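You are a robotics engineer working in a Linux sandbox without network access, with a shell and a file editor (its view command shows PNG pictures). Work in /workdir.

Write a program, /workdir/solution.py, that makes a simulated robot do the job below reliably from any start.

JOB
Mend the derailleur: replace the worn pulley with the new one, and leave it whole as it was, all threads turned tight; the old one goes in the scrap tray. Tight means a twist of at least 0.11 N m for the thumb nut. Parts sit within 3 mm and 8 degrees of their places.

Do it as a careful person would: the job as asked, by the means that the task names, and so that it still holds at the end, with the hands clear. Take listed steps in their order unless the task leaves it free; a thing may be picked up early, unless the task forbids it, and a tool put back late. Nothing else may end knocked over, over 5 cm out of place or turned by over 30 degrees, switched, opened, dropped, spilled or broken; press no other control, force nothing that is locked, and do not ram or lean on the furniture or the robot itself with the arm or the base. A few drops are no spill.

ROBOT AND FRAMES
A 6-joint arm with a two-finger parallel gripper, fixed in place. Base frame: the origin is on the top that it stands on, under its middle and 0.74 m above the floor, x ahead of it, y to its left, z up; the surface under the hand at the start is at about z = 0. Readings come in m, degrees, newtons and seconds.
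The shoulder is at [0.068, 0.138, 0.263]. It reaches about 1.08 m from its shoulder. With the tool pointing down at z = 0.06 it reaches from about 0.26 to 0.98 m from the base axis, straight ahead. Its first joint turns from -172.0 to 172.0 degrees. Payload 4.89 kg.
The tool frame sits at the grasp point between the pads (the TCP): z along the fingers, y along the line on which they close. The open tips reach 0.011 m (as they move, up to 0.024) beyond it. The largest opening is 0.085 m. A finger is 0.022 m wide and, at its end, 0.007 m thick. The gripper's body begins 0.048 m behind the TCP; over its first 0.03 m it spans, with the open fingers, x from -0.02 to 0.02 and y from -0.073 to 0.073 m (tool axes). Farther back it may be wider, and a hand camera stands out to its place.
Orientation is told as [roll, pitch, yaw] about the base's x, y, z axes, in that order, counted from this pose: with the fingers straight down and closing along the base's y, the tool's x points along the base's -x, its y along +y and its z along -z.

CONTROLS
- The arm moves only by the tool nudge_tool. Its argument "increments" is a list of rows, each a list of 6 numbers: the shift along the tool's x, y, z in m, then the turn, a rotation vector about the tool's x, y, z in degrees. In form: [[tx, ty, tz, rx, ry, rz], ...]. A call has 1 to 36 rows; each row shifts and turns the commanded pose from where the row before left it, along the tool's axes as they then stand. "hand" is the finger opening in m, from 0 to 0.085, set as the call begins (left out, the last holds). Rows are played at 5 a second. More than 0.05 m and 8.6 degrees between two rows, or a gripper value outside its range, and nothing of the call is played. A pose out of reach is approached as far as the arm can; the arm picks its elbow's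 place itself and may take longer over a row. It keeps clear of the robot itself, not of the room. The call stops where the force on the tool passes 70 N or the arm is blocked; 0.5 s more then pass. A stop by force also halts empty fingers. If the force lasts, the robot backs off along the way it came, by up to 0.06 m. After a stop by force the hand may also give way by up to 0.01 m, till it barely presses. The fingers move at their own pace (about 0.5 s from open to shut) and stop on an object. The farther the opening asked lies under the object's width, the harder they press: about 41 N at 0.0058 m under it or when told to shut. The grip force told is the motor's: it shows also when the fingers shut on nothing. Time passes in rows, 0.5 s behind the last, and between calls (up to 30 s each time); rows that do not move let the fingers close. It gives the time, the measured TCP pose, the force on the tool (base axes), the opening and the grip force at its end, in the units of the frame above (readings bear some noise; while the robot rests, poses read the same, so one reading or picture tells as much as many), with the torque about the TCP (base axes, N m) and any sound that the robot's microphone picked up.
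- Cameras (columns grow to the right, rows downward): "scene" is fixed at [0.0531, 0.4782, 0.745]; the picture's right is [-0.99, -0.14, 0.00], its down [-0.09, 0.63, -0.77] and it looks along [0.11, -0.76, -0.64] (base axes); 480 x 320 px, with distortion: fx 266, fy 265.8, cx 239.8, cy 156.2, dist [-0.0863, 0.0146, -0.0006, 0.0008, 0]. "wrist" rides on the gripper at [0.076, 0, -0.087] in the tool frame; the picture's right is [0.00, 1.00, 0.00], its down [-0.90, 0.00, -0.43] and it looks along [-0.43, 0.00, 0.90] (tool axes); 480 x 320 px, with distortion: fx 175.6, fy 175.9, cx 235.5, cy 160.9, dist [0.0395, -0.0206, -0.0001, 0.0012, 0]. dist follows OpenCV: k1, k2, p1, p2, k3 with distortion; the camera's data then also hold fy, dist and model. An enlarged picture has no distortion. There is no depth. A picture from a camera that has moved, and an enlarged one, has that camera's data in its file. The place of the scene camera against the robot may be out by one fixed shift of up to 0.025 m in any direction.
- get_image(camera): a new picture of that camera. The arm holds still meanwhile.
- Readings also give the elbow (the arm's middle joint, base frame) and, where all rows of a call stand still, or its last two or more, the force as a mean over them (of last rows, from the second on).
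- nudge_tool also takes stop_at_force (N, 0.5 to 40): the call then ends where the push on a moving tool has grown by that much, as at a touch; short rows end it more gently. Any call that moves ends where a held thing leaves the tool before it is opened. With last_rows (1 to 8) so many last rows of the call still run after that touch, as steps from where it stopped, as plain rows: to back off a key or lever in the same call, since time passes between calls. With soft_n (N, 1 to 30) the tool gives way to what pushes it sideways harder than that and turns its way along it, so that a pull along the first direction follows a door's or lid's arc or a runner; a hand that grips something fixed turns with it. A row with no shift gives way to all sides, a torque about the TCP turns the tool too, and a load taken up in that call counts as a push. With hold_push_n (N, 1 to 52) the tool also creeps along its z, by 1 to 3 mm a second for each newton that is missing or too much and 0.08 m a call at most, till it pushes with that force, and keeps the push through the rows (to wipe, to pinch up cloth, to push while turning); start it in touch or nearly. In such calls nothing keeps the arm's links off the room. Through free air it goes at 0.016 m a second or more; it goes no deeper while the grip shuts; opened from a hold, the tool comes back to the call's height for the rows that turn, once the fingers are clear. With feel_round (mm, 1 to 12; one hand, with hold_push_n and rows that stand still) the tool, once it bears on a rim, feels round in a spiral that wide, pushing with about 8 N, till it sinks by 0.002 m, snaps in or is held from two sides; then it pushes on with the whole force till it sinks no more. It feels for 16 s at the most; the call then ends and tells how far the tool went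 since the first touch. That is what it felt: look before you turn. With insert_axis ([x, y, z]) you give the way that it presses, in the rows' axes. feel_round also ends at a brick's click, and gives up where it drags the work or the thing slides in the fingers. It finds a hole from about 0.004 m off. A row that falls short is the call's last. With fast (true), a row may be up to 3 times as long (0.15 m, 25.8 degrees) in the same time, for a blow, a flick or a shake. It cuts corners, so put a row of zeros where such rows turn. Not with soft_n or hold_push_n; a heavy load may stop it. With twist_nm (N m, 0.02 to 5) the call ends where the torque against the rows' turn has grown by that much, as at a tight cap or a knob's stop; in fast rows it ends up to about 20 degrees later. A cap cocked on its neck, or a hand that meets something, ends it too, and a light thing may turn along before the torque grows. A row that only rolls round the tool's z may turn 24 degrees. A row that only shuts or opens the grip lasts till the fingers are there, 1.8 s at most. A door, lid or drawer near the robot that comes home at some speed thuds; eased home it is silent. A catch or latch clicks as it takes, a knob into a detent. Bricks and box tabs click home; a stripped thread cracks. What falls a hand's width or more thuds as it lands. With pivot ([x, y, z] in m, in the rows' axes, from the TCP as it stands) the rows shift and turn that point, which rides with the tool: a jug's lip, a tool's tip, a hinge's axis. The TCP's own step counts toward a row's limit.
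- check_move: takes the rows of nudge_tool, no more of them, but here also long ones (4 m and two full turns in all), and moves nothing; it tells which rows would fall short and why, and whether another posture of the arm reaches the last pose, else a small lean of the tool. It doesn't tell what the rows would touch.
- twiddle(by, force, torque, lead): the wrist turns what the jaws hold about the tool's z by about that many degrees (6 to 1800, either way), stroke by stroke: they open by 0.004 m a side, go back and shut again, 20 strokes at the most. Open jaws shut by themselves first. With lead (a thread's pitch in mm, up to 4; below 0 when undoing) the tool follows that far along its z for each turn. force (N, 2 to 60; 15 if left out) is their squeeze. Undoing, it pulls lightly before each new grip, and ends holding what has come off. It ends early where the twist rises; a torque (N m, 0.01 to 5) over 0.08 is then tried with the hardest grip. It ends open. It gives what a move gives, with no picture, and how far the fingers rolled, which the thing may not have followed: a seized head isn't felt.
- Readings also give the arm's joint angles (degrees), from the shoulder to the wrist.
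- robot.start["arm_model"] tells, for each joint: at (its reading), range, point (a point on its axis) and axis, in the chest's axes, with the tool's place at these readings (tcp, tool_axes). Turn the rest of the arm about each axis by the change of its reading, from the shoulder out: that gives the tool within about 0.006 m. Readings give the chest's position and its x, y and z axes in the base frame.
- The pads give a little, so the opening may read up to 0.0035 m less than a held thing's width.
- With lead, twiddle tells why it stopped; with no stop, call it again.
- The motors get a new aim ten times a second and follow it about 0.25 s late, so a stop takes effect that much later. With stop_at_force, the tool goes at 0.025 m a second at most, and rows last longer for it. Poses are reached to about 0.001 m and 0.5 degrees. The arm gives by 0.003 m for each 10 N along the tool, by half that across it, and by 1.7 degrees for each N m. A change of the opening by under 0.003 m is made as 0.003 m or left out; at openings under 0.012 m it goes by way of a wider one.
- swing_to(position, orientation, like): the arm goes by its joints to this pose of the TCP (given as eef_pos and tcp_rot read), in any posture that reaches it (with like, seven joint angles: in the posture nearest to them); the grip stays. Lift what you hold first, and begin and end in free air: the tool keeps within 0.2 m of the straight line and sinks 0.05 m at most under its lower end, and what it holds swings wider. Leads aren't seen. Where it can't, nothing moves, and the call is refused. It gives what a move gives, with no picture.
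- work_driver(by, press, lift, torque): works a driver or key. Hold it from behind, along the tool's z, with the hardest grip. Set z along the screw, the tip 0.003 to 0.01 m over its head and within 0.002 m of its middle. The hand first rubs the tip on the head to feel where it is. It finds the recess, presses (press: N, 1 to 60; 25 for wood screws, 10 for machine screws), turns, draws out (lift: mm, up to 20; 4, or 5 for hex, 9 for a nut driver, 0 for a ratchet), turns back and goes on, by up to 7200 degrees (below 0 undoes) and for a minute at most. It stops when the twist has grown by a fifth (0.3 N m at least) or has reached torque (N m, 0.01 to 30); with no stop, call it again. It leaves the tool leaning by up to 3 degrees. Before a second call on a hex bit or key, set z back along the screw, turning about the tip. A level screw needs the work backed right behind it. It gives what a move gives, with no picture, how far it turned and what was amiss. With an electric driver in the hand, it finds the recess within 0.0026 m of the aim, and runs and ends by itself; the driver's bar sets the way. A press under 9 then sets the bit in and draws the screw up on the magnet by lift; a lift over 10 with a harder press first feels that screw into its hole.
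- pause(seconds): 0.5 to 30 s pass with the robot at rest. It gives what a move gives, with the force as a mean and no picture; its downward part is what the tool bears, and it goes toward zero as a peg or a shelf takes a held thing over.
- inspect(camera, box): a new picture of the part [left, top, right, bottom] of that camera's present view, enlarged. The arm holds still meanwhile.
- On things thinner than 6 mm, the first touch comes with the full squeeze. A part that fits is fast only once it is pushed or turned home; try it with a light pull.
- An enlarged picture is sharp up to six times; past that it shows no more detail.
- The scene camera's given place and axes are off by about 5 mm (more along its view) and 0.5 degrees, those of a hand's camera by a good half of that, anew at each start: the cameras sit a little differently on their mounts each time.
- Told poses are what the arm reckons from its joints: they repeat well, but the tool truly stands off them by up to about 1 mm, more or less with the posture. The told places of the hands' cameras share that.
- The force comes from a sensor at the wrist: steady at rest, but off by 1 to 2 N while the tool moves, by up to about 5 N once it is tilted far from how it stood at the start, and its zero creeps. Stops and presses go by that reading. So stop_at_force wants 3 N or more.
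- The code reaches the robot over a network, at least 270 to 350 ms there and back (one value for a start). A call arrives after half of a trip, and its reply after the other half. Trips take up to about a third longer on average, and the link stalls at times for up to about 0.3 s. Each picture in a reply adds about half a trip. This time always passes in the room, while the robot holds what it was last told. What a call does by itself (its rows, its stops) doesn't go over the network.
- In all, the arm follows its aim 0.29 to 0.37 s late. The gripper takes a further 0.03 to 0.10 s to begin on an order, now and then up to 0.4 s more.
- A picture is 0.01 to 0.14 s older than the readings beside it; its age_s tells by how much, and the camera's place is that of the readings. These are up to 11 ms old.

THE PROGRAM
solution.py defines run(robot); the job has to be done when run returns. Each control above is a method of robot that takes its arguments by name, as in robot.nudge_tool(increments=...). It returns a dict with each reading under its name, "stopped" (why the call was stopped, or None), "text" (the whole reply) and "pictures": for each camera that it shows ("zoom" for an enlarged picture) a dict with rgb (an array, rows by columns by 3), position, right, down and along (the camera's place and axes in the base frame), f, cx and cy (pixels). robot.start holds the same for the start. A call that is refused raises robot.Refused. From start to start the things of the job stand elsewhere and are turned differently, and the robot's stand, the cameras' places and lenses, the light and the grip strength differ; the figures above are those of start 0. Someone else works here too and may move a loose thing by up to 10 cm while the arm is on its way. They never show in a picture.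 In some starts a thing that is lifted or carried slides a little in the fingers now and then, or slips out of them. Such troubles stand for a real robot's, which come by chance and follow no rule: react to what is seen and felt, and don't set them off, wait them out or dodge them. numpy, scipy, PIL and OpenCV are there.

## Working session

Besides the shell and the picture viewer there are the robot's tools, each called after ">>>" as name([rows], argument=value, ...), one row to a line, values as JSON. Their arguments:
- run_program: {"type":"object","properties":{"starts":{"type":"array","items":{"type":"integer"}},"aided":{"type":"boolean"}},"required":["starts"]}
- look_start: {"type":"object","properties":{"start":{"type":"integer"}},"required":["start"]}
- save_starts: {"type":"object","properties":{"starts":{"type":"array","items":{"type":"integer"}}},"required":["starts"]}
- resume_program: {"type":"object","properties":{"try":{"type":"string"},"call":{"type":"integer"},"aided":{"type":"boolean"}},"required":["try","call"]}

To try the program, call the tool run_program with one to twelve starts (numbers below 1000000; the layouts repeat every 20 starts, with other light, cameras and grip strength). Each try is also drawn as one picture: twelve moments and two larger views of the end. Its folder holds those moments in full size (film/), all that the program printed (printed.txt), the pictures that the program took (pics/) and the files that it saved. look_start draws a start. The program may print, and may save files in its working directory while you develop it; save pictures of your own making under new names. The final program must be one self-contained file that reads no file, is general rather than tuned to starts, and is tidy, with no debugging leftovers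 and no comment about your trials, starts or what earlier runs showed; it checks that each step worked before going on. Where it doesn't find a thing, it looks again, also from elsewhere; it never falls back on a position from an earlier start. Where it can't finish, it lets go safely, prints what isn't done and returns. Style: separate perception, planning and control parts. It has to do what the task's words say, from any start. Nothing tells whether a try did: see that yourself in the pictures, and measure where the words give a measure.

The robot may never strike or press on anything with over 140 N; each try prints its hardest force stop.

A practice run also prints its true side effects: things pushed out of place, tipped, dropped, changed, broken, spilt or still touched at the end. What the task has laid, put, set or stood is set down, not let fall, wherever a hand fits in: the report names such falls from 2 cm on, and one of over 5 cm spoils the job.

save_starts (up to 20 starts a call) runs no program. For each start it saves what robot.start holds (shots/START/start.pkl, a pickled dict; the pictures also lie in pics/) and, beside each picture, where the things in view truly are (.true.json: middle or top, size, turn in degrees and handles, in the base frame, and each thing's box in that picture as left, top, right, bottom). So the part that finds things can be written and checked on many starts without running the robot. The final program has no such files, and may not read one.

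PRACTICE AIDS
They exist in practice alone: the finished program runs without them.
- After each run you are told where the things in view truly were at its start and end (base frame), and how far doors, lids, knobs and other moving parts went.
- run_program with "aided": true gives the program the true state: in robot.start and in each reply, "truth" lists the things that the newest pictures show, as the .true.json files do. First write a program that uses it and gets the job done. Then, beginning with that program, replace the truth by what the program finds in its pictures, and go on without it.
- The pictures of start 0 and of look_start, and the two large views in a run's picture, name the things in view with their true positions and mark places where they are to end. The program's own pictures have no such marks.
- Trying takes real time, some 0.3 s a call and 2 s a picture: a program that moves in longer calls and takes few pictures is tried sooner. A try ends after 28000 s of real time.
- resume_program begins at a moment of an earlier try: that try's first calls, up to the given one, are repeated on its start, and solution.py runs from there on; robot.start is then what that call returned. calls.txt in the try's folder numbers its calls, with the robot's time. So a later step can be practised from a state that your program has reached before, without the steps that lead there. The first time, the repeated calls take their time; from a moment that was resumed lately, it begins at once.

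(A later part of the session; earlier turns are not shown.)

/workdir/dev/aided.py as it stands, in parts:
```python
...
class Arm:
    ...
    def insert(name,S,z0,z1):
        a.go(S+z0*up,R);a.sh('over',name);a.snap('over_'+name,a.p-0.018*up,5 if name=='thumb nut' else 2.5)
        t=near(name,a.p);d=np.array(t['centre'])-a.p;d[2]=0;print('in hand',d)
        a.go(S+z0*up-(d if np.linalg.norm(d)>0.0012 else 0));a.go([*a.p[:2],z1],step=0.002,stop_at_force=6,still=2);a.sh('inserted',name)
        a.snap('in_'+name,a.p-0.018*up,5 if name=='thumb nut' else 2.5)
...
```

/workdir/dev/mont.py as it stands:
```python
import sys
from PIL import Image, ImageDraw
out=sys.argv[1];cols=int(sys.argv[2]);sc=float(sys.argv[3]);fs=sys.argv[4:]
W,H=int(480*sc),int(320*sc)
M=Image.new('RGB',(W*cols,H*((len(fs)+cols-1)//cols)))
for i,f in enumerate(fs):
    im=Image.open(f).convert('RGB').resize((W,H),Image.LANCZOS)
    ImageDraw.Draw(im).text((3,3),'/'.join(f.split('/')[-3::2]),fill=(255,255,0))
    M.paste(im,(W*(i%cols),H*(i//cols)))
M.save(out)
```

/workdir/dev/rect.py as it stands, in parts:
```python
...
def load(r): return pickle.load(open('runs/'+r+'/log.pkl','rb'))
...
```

View /workdir/pics/m1a.png

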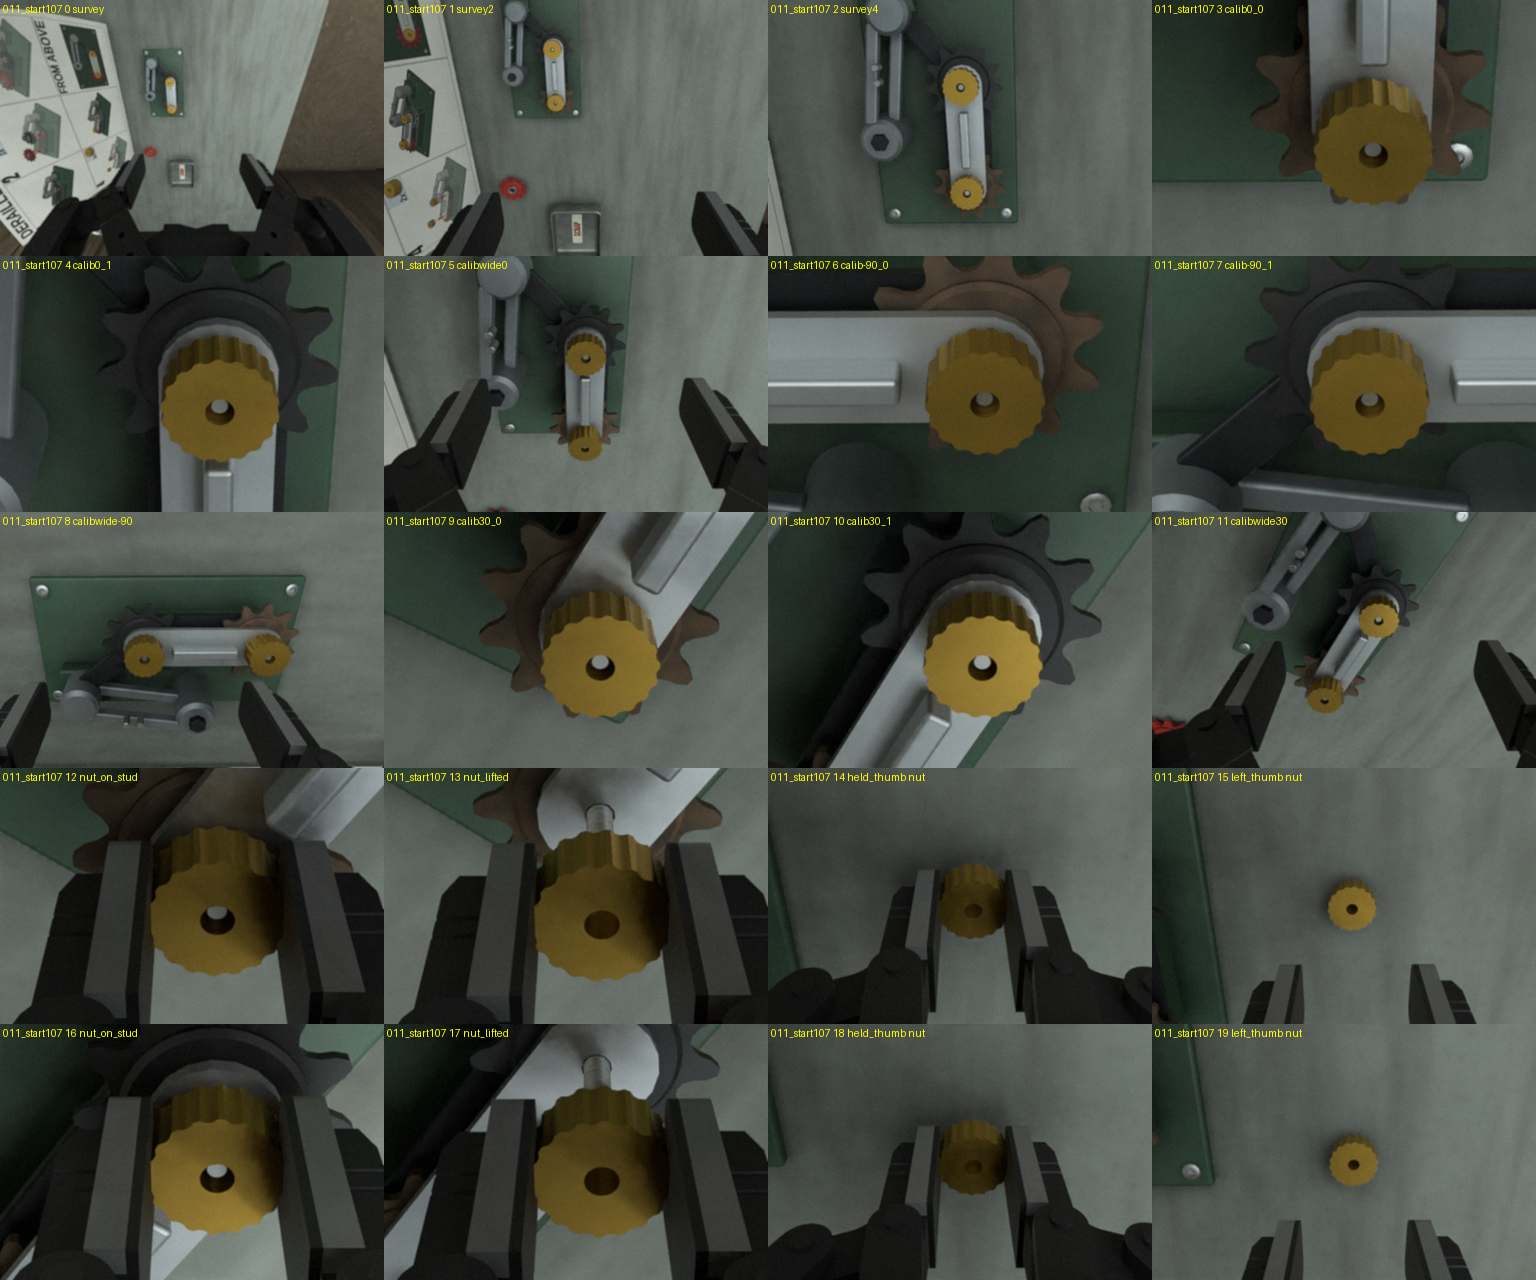

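View /workdir/pics/m1b.png

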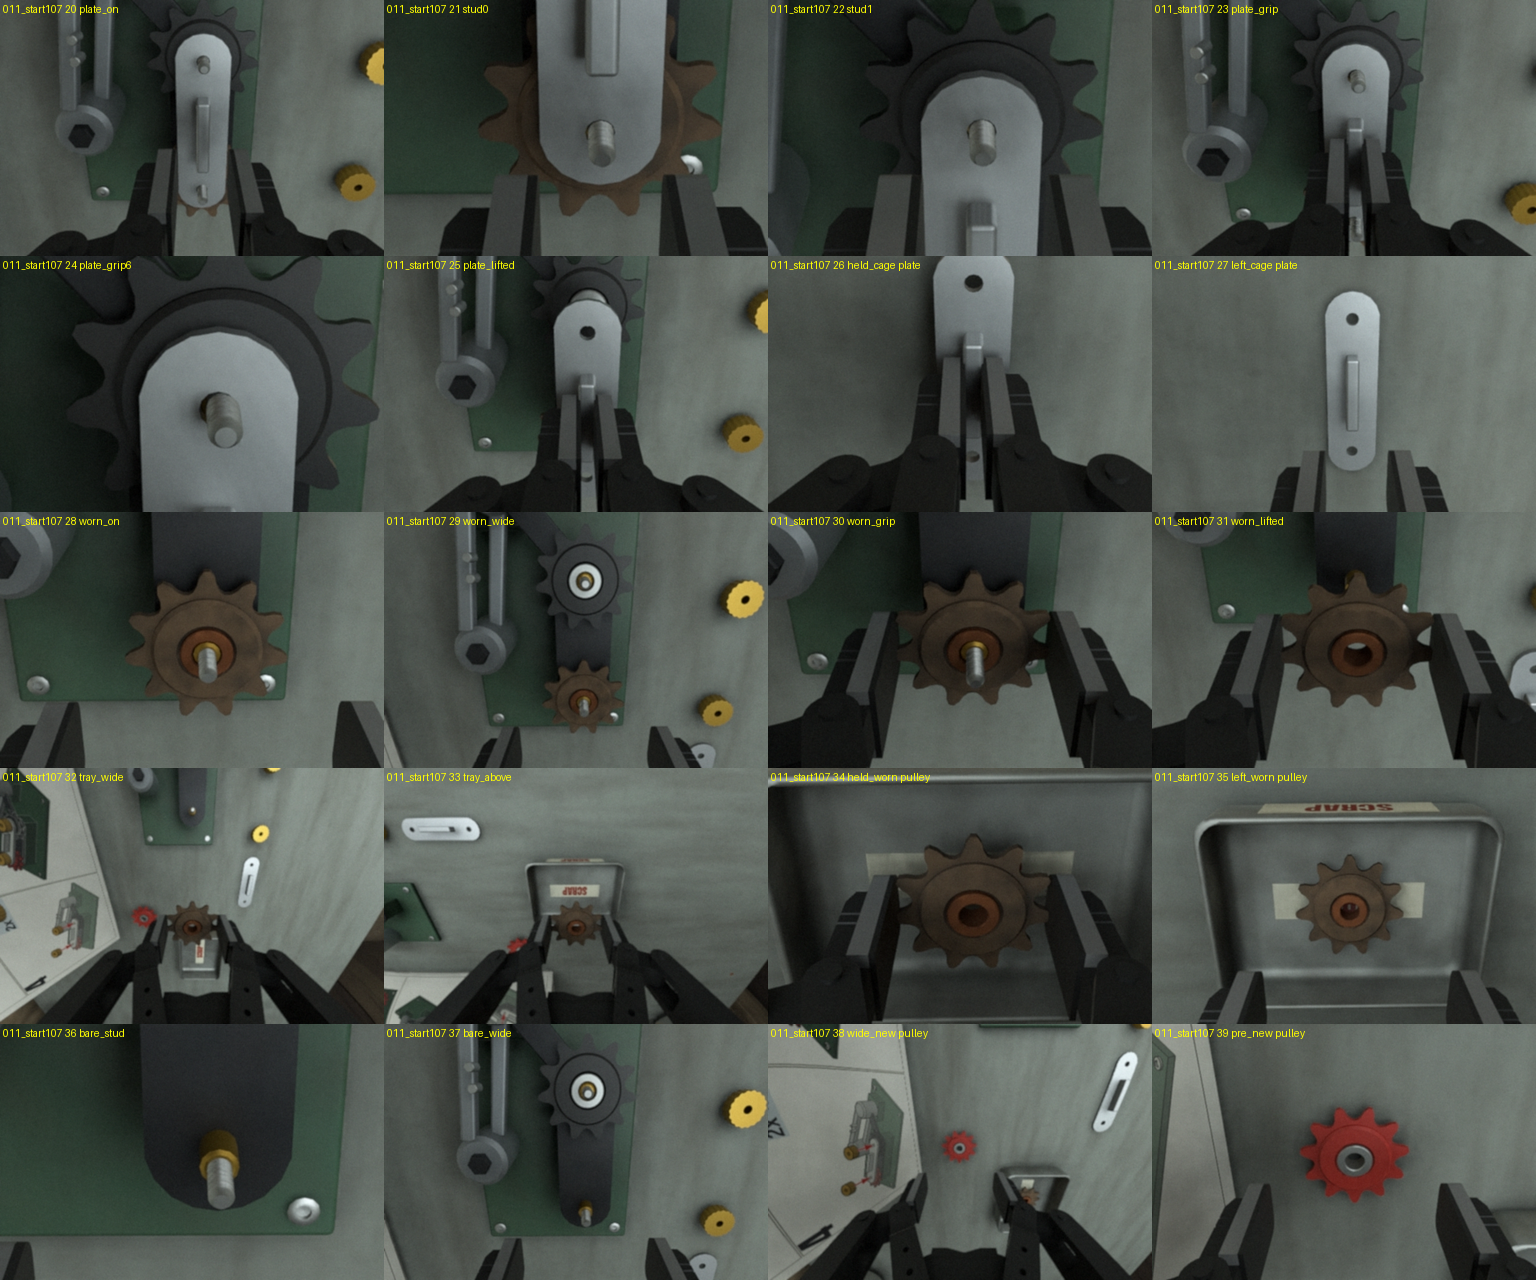

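View /workdir/pics/m1c.png

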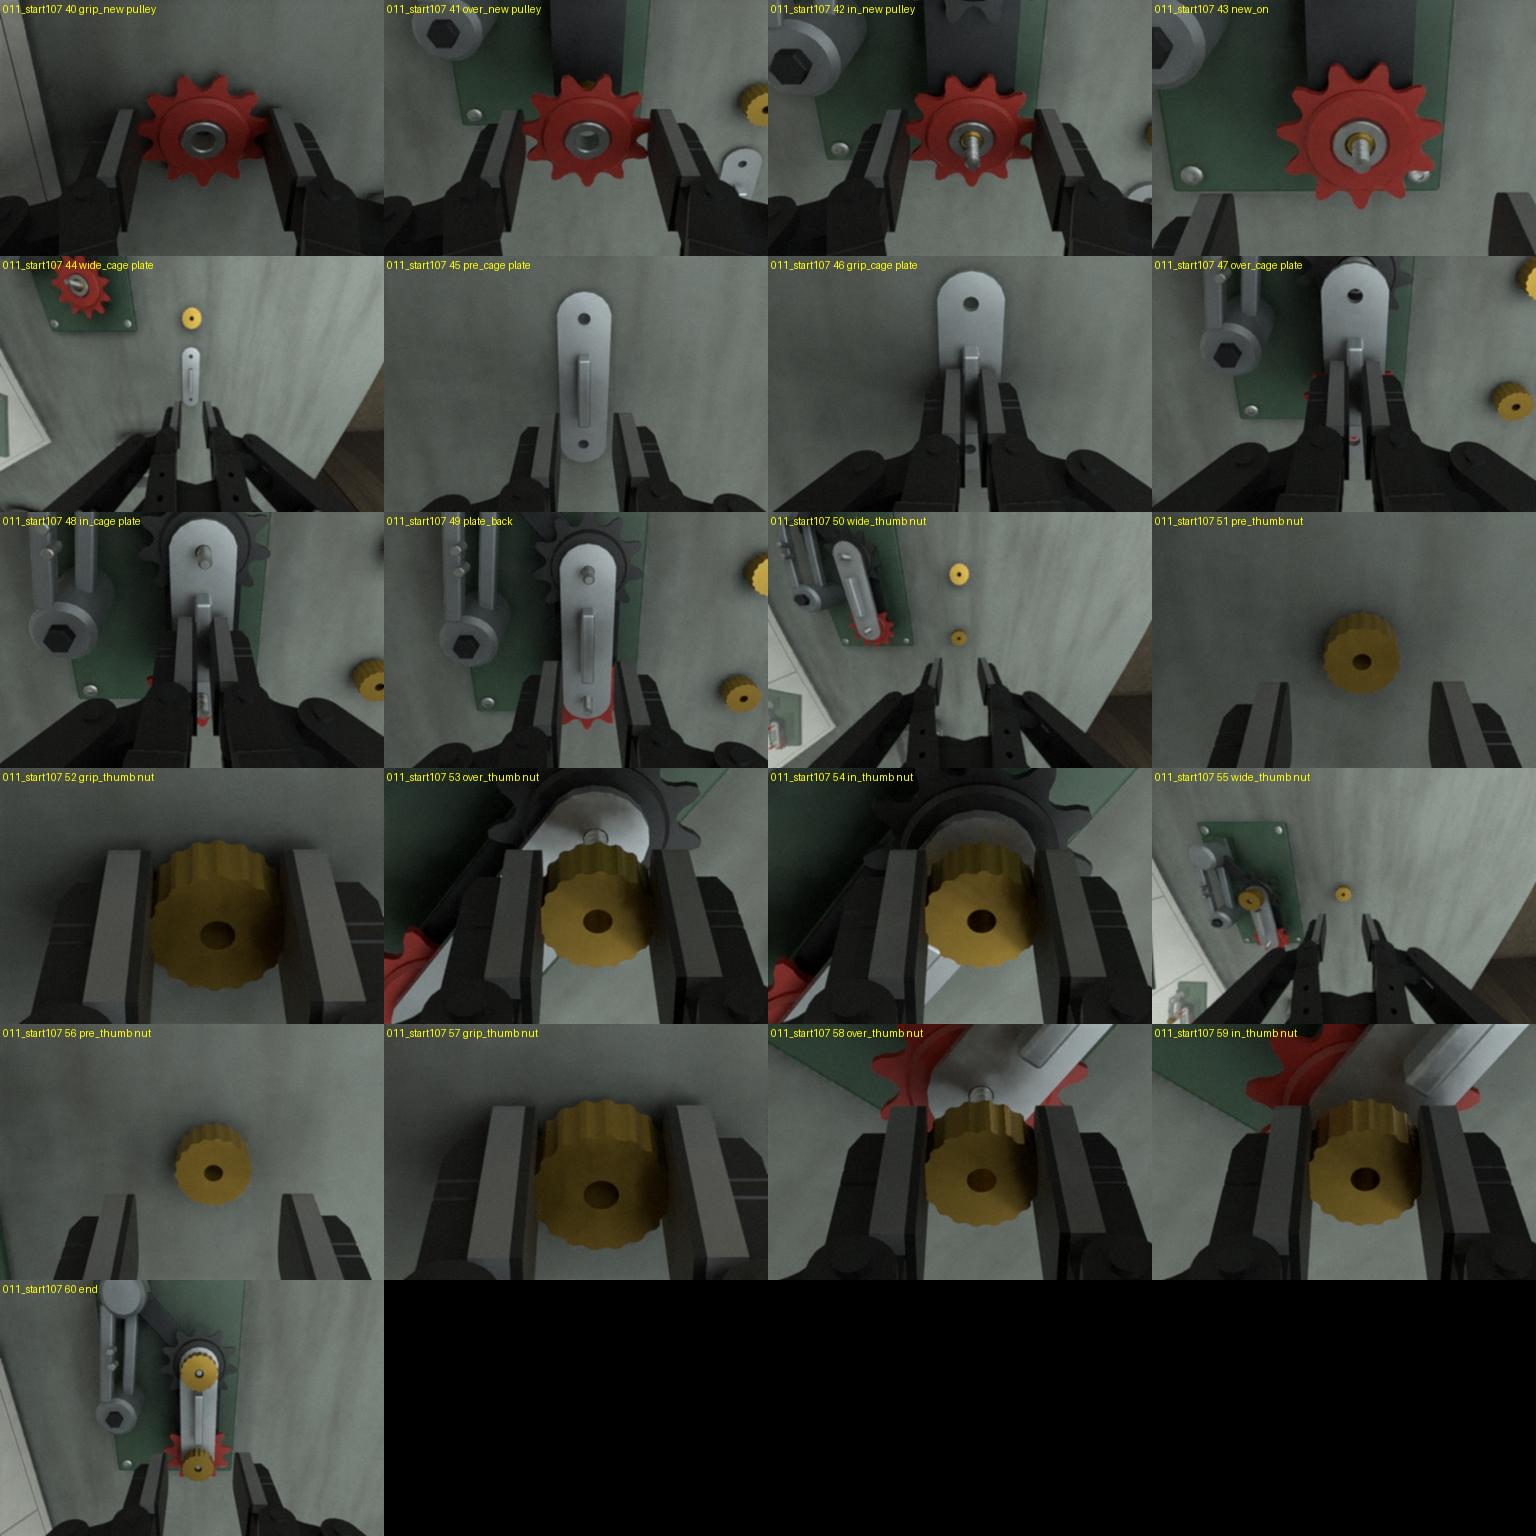

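```bash
cd /workdir && python dev/mont.py pics/m2.png 4 0.8 $(for i in $(seq 0 19); do ls shots/$i/pics/*scene.png; done) && python dev/mont.py pics/m3.png 4 0.8 $(for i in $(seq 0 19); do ls shots/$i/pics/*wrist.png; done); ls pics | head -50
```

```text
all_scene.png
all_wrist.png
m1.png
m1a.png
m1b.png
m1c.png
m2.png
m3.png
```

View /workdir/pics/m2.png

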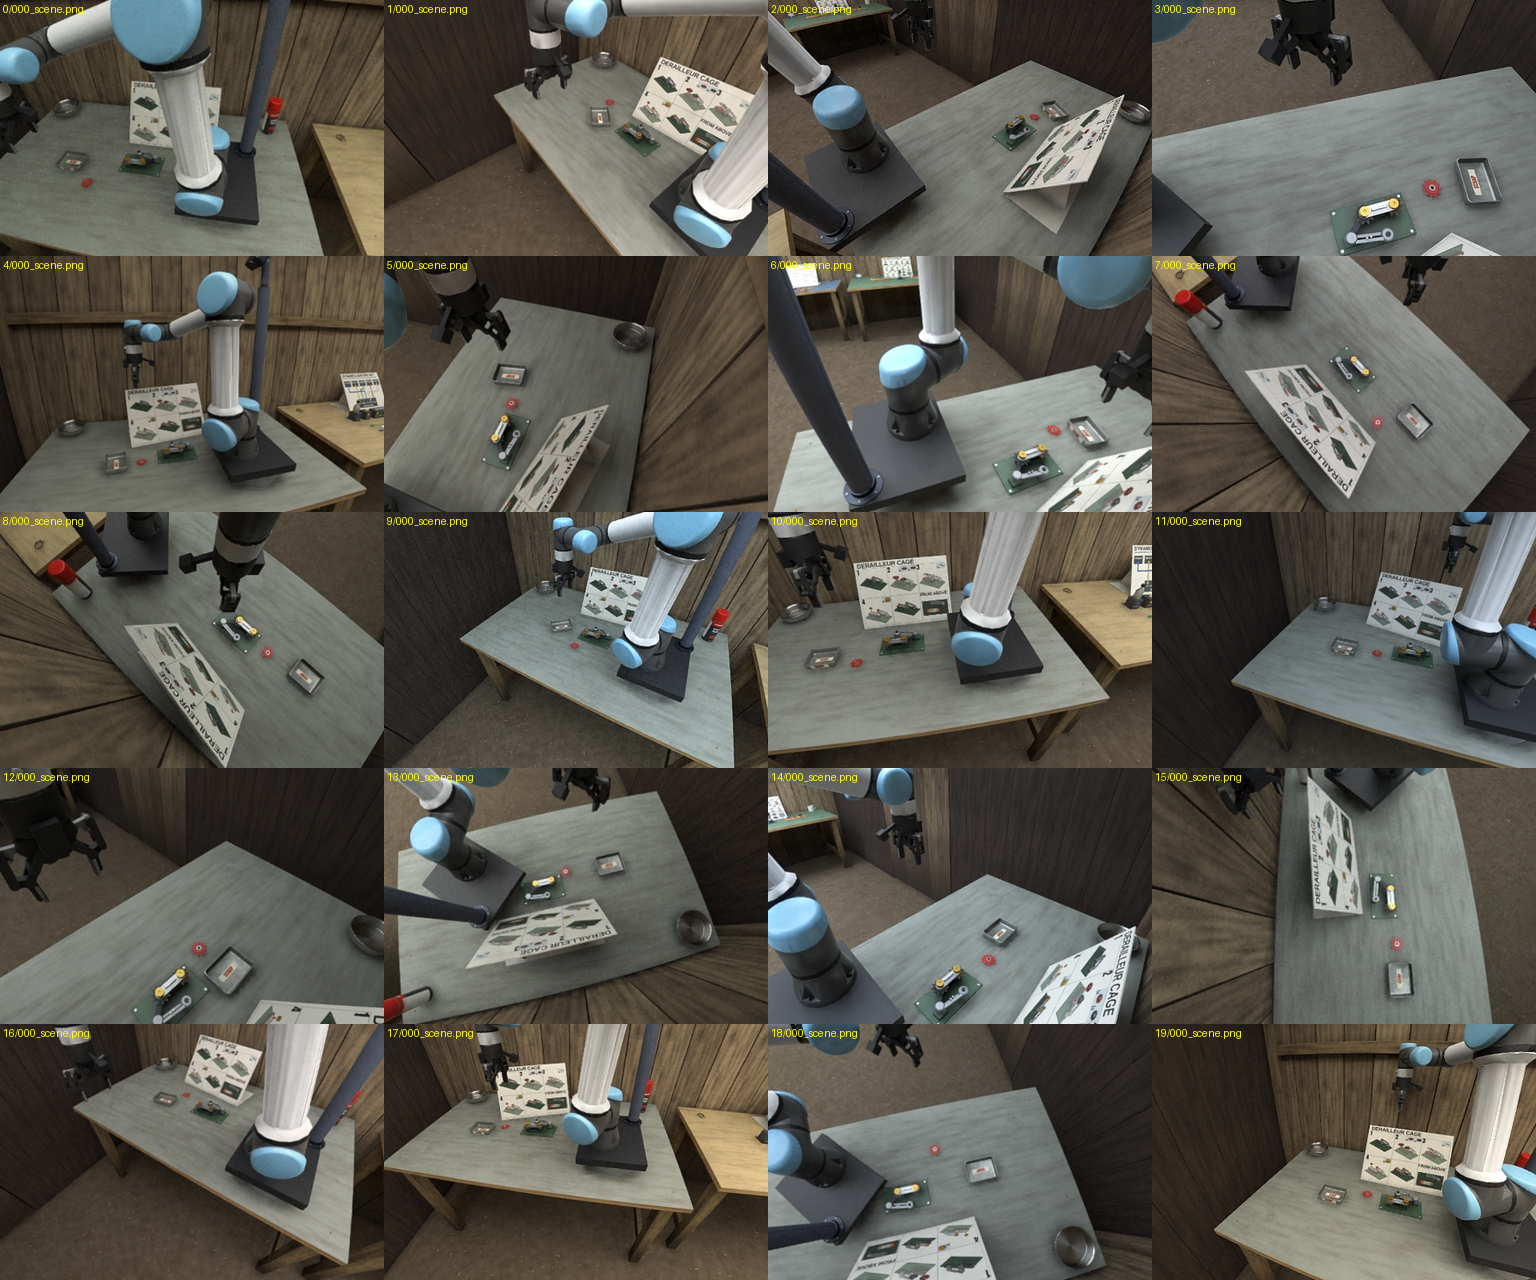

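View /workdir/pics/m3.png

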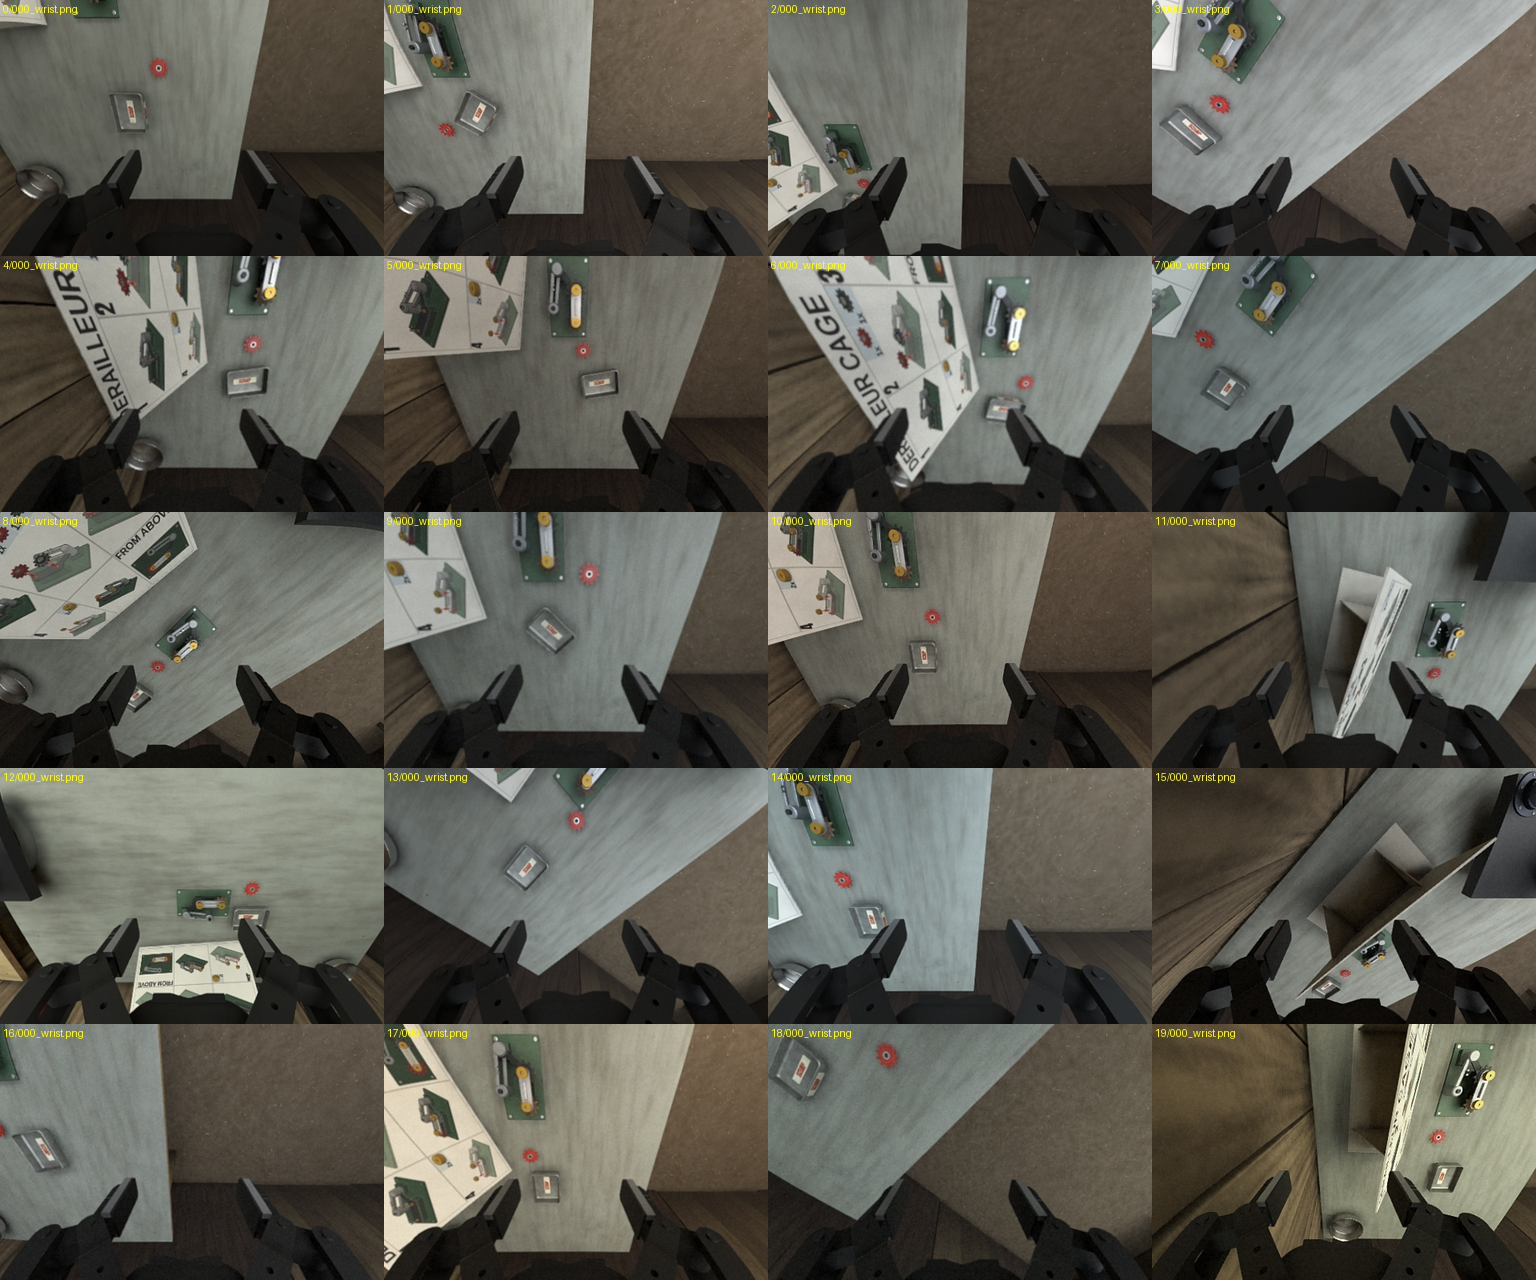

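```bash
mkdir -p /workdir/src && cd /workdir && cat > src/a_head.py <<'EOF'
"""Replace the worn pulley of a derailleur cage.

The two thumb nuts and the cage plate come off and are parked on the bench, the worn pulley is
laid in the scrap tray, the new one goes on its stud, and plate and nuts go back, turned tight.

The file has four parts: what the things measure, perception, planning and control.
Lengths are in metres, angles in degrees, and places in the robot's base frame.
"""
from dataclasses import dataclass, field

import cv2
import numpy as np
from scipy import ndimage
from scipy.optimize import least_squares
from scipy.spatial.transform import Rotation

UP = np.array([0.0, 0.0, 1.0])


def heading(yaw):
    return np.array([np.cos(np.radians(yaw)), np.sin(np.radians(yaw)), 0.0])


def bearing(vector):
    return float(np.degrees(np.arctan2(vector[1], vector[0])))


def turned(axis, angle):
    return Rotation.from_euler(axis, angle, degrees=True).as_matrix()


def wrap(angle, period=360.0):
    return (angle + period / 2) % period - period / 2


def at_height(point, z):
    return np.array([point[0], point[1], z], float)


def apart(a, b):
    """Level distance between two places."""
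    return float(np.hypot(a[0] - b[0], a[1] - b[1]))


@dataclass
class Pose:
    """A frame: its origin, and its axes as the columns of a matrix."""
    place: np.ndarray
    axes: np.ndarray

    @staticmethod
    def level(place, yaw=0.0):
        return Pose(np.array(place, float), turned('z', yaw))

    @property
    def yaw(self):
        return bearing(self.axes[:, 0])

    @property
    def tilt(self):
        return float(np.degrees(np.arccos(np.clip(self.axes[2, 2], -1, 1))))

    def outward(self, points):
        return np.asarray(points) @ self.axes.T + self.place

    def inward(self, points):
        return (np.asarray(points) - self.place) @ self.axes

    def relative_to(self, frame):
        return Pose(frame.inward(self.place), frame.axes.T @ self.axes)

    def carried_by(self, frame):
        return Pose(frame.outward(self.place), frame.axes @ self.axes)


EOF
cat > src/c_view.py <<'EOF'
# ======================================================================================
# Perception
# ======================================================================================

class View:
    """One picture, its camera's geometry and, for the wrist camera, the hand that shows in it."""

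    def __init__(self, picture, tool=None, opening=0.0, mount=None, white=None):
        self.rgb = np.asarray(picture['rgb'], np.float32) / (1.0 if white is None else white)
        self.rgb = self.rgb.astype(np.float32)
        self.camera = Pose(np.array(picture['position'], float),
                           np.array([picture[k] for k in ('right', 'down', 'along')], float).T)
        self.focal = np.array([picture['f'], picture.get('fy') or picture['f']], float)
        self.middle = np.array([picture['cx'], picture['cy']], float)
        lens = picture.get('dist')
        self.lens = np.zeros(5) if lens is None else np.array(lens, float)
        self.tool, self.opening = tool, opening
        if mount is not None:
            self.camera = remounted(self.camera, tool, mount)

    def project(self, points):
        """Pixels of points, and whether each falls inside the picture."""
        local = self.camera.inward(points)
        depth = np.maximum(local[..., 2], 1e-3)
        x, y = local[..., 0] / depth, local[..., 1] / depth
        r2 = np.minimum(x * x + y * y, 3.0)
        k1, k2, p1, p2, k3 = self.lens[:5]
        gain = 1 + r2 * (k1 + r2 * (k2 + r2 * k3))
        pixels = np.stack([x * gain + 2 * p1 * x * y + p2 * (r2 + 2 * x * x),
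                           y * gain + 2 * p2 * x * y + p1 * (r2 + 2 * y * y)], -1)
        pixels = pixels * self.focal + self.middle
        last = np.array(self.rgb.shape[1::-1]) - 2
        return pixels, (r2 < 3.0) & np.all((pixels >= 1) & (pixels <= last), -1)

    def shows(self, points):
        """Whether each point is in the picture and not behind the hand."""
        seen = self.project(points)[1]
        if self.tool is None:
            return seen
        start = self.tool.inward(self.camera.place)
        ray = self.tool.inward(points) - start
        ray = np.where(np.abs(ray) < 1e-9, 1e-9, ray)
        for low, high in hand_boxes(self.opening):
            a, b = (low - start) / ray, (high - start) / ray
            enter, leave = np.minimum(a, b).max(-1), np.maximum(a, b).min(-1)
            seen &= ~((enter < leave) & (enter < 1) & (leave > 0))
        return seen

    def colours(self, pixels, blur=0.0):
        image = cv2.GaussianBlur(self.rgb, (0, 0), blur) if blur else self.rgb
        return cv2.remap(image, pixels.astype(np.float32), None, cv2.INTER_LINEAR,
                         borderMode=cv2.BORDER_REPLICATE)

    def pixel_size(self, point):
        return float(self.camera.inward(point)[2] / self.focal[0])

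    def from_above(self, grid, z):
        """The picture redrawn on a level grid at height z, and the cells that it shows."""
        points = grid.points(z)
        shrink = grid.step / max(self.pixel_size(at_height(grid.centre, z)), 1e-5)
        return self.colours(self.project(points)[0], np.clip(0.4 * shrink, 0.5, 3)), self.shows(points)


def remounted(camera, tool, mount):
    """The camera's pose after a shift (m) and a turn (rad) on its mount, both in tool axes."""
    turn = Rotation.from_rotvec(tool.axes @ mount[3:]).as_matrix()
    return Pose(camera.place + tool.axes @ mount[:3], turn @ camera.axes)


class Grid:
    """A square of level cells; the first index runs along x, the second along y."""

    def __init__(self, centre, half, step):
        self.centre, self.step, self.half = np.array(centre[:2], float), step, int(round(half / step))

    def points(self, z=0.0):
        ticks = np.arange(-self.half, self.half + 1) * self.step
        x, y = np.meshgrid(ticks + self.centre[0], ticks + self.centre[1], indexing='ij')
        return np.stack([x, y, np.full_like(x, z)], -1)

    def place(self, cell, z):
        return at_height(self.centre + (np.asarray(cell) - self.half) * self.step, z)

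    def read(self, values, points):
        cells = np.round((np.asarray(points)[..., :2] - self.centre) / self.step) + self.half
        cells = np.clip(cells, 0, 2 * self.half).astype(int)
        return values[cells[..., 0], cells[..., 1]]


EOF
cat > src/b_things.py <<'EOF'
def finger_reach(opening):
    """How far the fingertips reach beyond the TCP; they swing forward as they close."""
    return np.sqrt(0.0575 ** 2 - (opening / 2 - 0.0055) ** 2) - 0.033


def hand_boxes(opening):
    """Boxes in the tool frame that enclose palm, links and fingers."""
    tip, pad = finger_reach(opening), opening / 2
    boxes = [((-0.04, -0.045, -0.14), (0.04, 0.045, -0.062))]
    for x, inner, outer, back, front in ((0.012, pad - 0.0003, pad + 0.009, tip - 0.04, tip + 0.001),
                                         (0.009, pad + 0.004, pad + 0.016, tip - 0.04, tip - 0.01),
                                         (0.021, pad + 0.001, pad + 0.032, tip - 0.062, tip - 0.033),
                                         (0.021, 0.004, 0.075, -0.09, tip - 0.05)):
        boxes += [((-x, inner, back), (x, outer, front)), ((-x, -outer, back), (x, -inner, front))]
    return np.array(boxes)


EOF
cat > dev/lib.py <<'EOF'
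import pickle,glob,sys,types,numpy as np,cv2
def module(pat='src/[a-z]_*.py'):
    src=''.join(open(f).read() for f in sorted(glob.glob('/workdir/'+pat)))
    open('/tmp/core.py','w').write(src)
    sys.path.insert(0,'/tmp');import core;return core
S=module()
from scipy.spatial.transform import Rotation as Rot
R0=np.diag([-1.,1.,-1.])
def tool(p,rpy): return S.Pose(np.array(p,float),Rot.from_euler('xyz',rpy,degrees=True).as_matrix()@R0)
RUNS=['010_start9','011_start107','011_start112','011_start113','011_start101','011_start116']
def log(r): return pickle.load(open('/workdir/runs/'+r+'/log.pkl','rb'))
def view(e,**k): return S.View(e['pic'],tool(e['p'],e['rpy']),e['w'],**k)
def truth(e,name): return [x for x in e['truth'] if x['name']==name and 'centre' in x]
def tpose(t): return S.Pose.level(t['centre'],t['yaw'])
def shot(i):
    import json
    st=pickle.load(open('/workdir/shots/%d/start.pkl'%i,'rb'));th={}
    for f in glob.glob('/workdir/shots/%d/pics/*.true.json'%i):
        for t in json.load(open(f))['things']:
            if 'centre' in t: th[t['name']]=t
    return st,th
def sheet(out,ims,cols=4,sc=0.8):
    from PIL import Image,ImageDraw
    H,W=int(ims[0][1].shape[0]*sc),int(ims[0][1].shape[1]*sc)
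    M=Image.new('RGB',(W*cols,H*((len(ims)+cols-1)//cols)))
    for i,(t,a) in enumerate(ims):
        im=Image.fromarray(np.clip(a,0,255).astype(np.uint8)).convert('RGB').resize((W,H),Image.LANCZOS)
        ImageDraw.Draw(im).text((3,3),t,fill=(255,255,0));M.paste(im,(W*(i%cols),H*(i//cols)))
    M.save('/workdir/pics/'+out)
EOF
cat > /tmp/t1.py <<'EOF'
import sys;sys.path.insert(0,'/workdir/dev')
from lib import *
L=log('011_start107');ims=[]
for i in (0,32,38,44,50,55,13,15,23,27,30,47):
    e=L[i];v=view(e)
    U,V=np.meshgrid(np.arange(480.),np.arange(320.))
    n=cv2.undistortPoints(np.stack([U,V],-1).reshape(-1,1,2),np.array([[v.focal[0],0,v.middle[0]],[0,v.focal[1],v.middle[1]],[0,0,1]]),v.lens).reshape(320,480,2)
    P=v.camera.outward(np.concatenate([n,np.ones((320,480,1))],-1)*0.5)
    m=v.shows(P);im=v.rgb*1.6
    ed=cv2.morphologyEx(m.astype(np.uint8),cv2.MORPH_GRADIENT,np.ones((2,2),np.uint8))>0;im[ed]=(255,0,255)
    ims.append((e['tag']+' %.3f'%e['w'],im))
sheet('m1.png',ims)
EOF
python /tmp/t1.py
```

```text
(no output)
```

View /workdir/pics/m1.png

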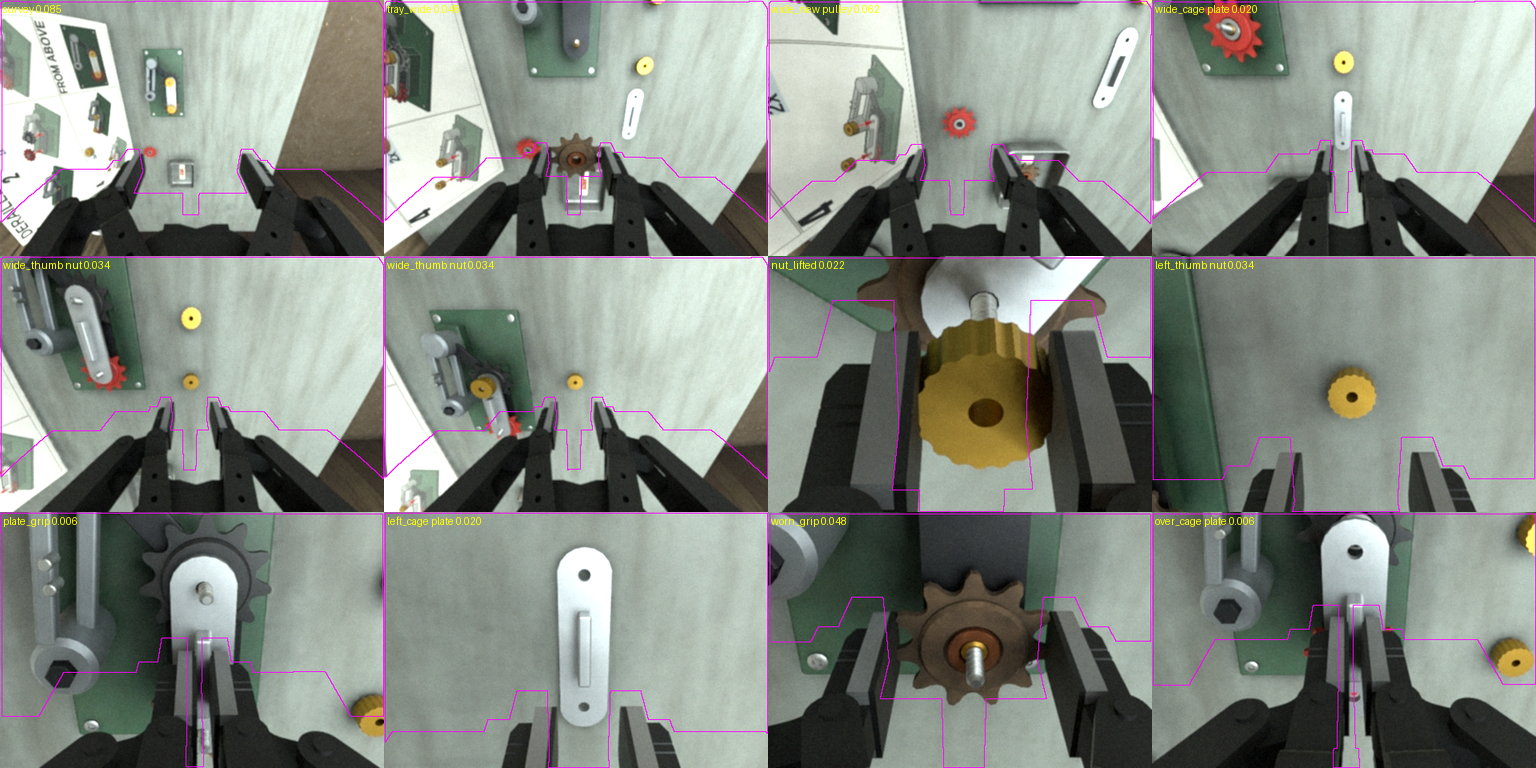

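```bash
cd /workdir && cat > src/b_things.py <<'EOF'
# ======================================================================================
# What the things measure
# ======================================================================================

def finger_reach(opening):
    """How far the fingertips reach beyond the TCP; they swing forward as they close."""
    return np.sqrt(0.0575 ** 2 - (opening / 2 - 0.0055) ** 2) - 0.033


def hand_boxes(opening):
    """Boxes in the tool frame that enclose palm, links and fingers."""
    tip, pad = finger_reach(opening), opening / 2
    side = [(0.0115, pad - 0.0002, pad + 0.009, tip - 0.04, tip + 0.0005),
            (0.008, pad + 0.004, pad + 0.016, tip - 0.04, tip - 0.011)]
    for share in np.linspace(0, 1, 5):
        z = np.interp(share, (0, 1), (tip - 0.045, -0.075))
        side.append((0.016 + 0.004 * share, np.interp(share, (0, 1), (pad + 0.001, 0.007)),
                     np.interp(share, (0, 1), (pad + 0.02, 0.06)), z - 0.008, z + 0.006))
    boxes = [((-0.035, -0.04, -0.14), (0.035, 0.04, -0.07))]
    for x, inner, outer, back, front in side:
        boxes += [((-x, inner, back), (x, outer, front)), ((-x, -outer, back), (x, -inner, front))]
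    return np.array(boxes)


EOF
python /tmp/t1.py
```

```text
(no output)
```

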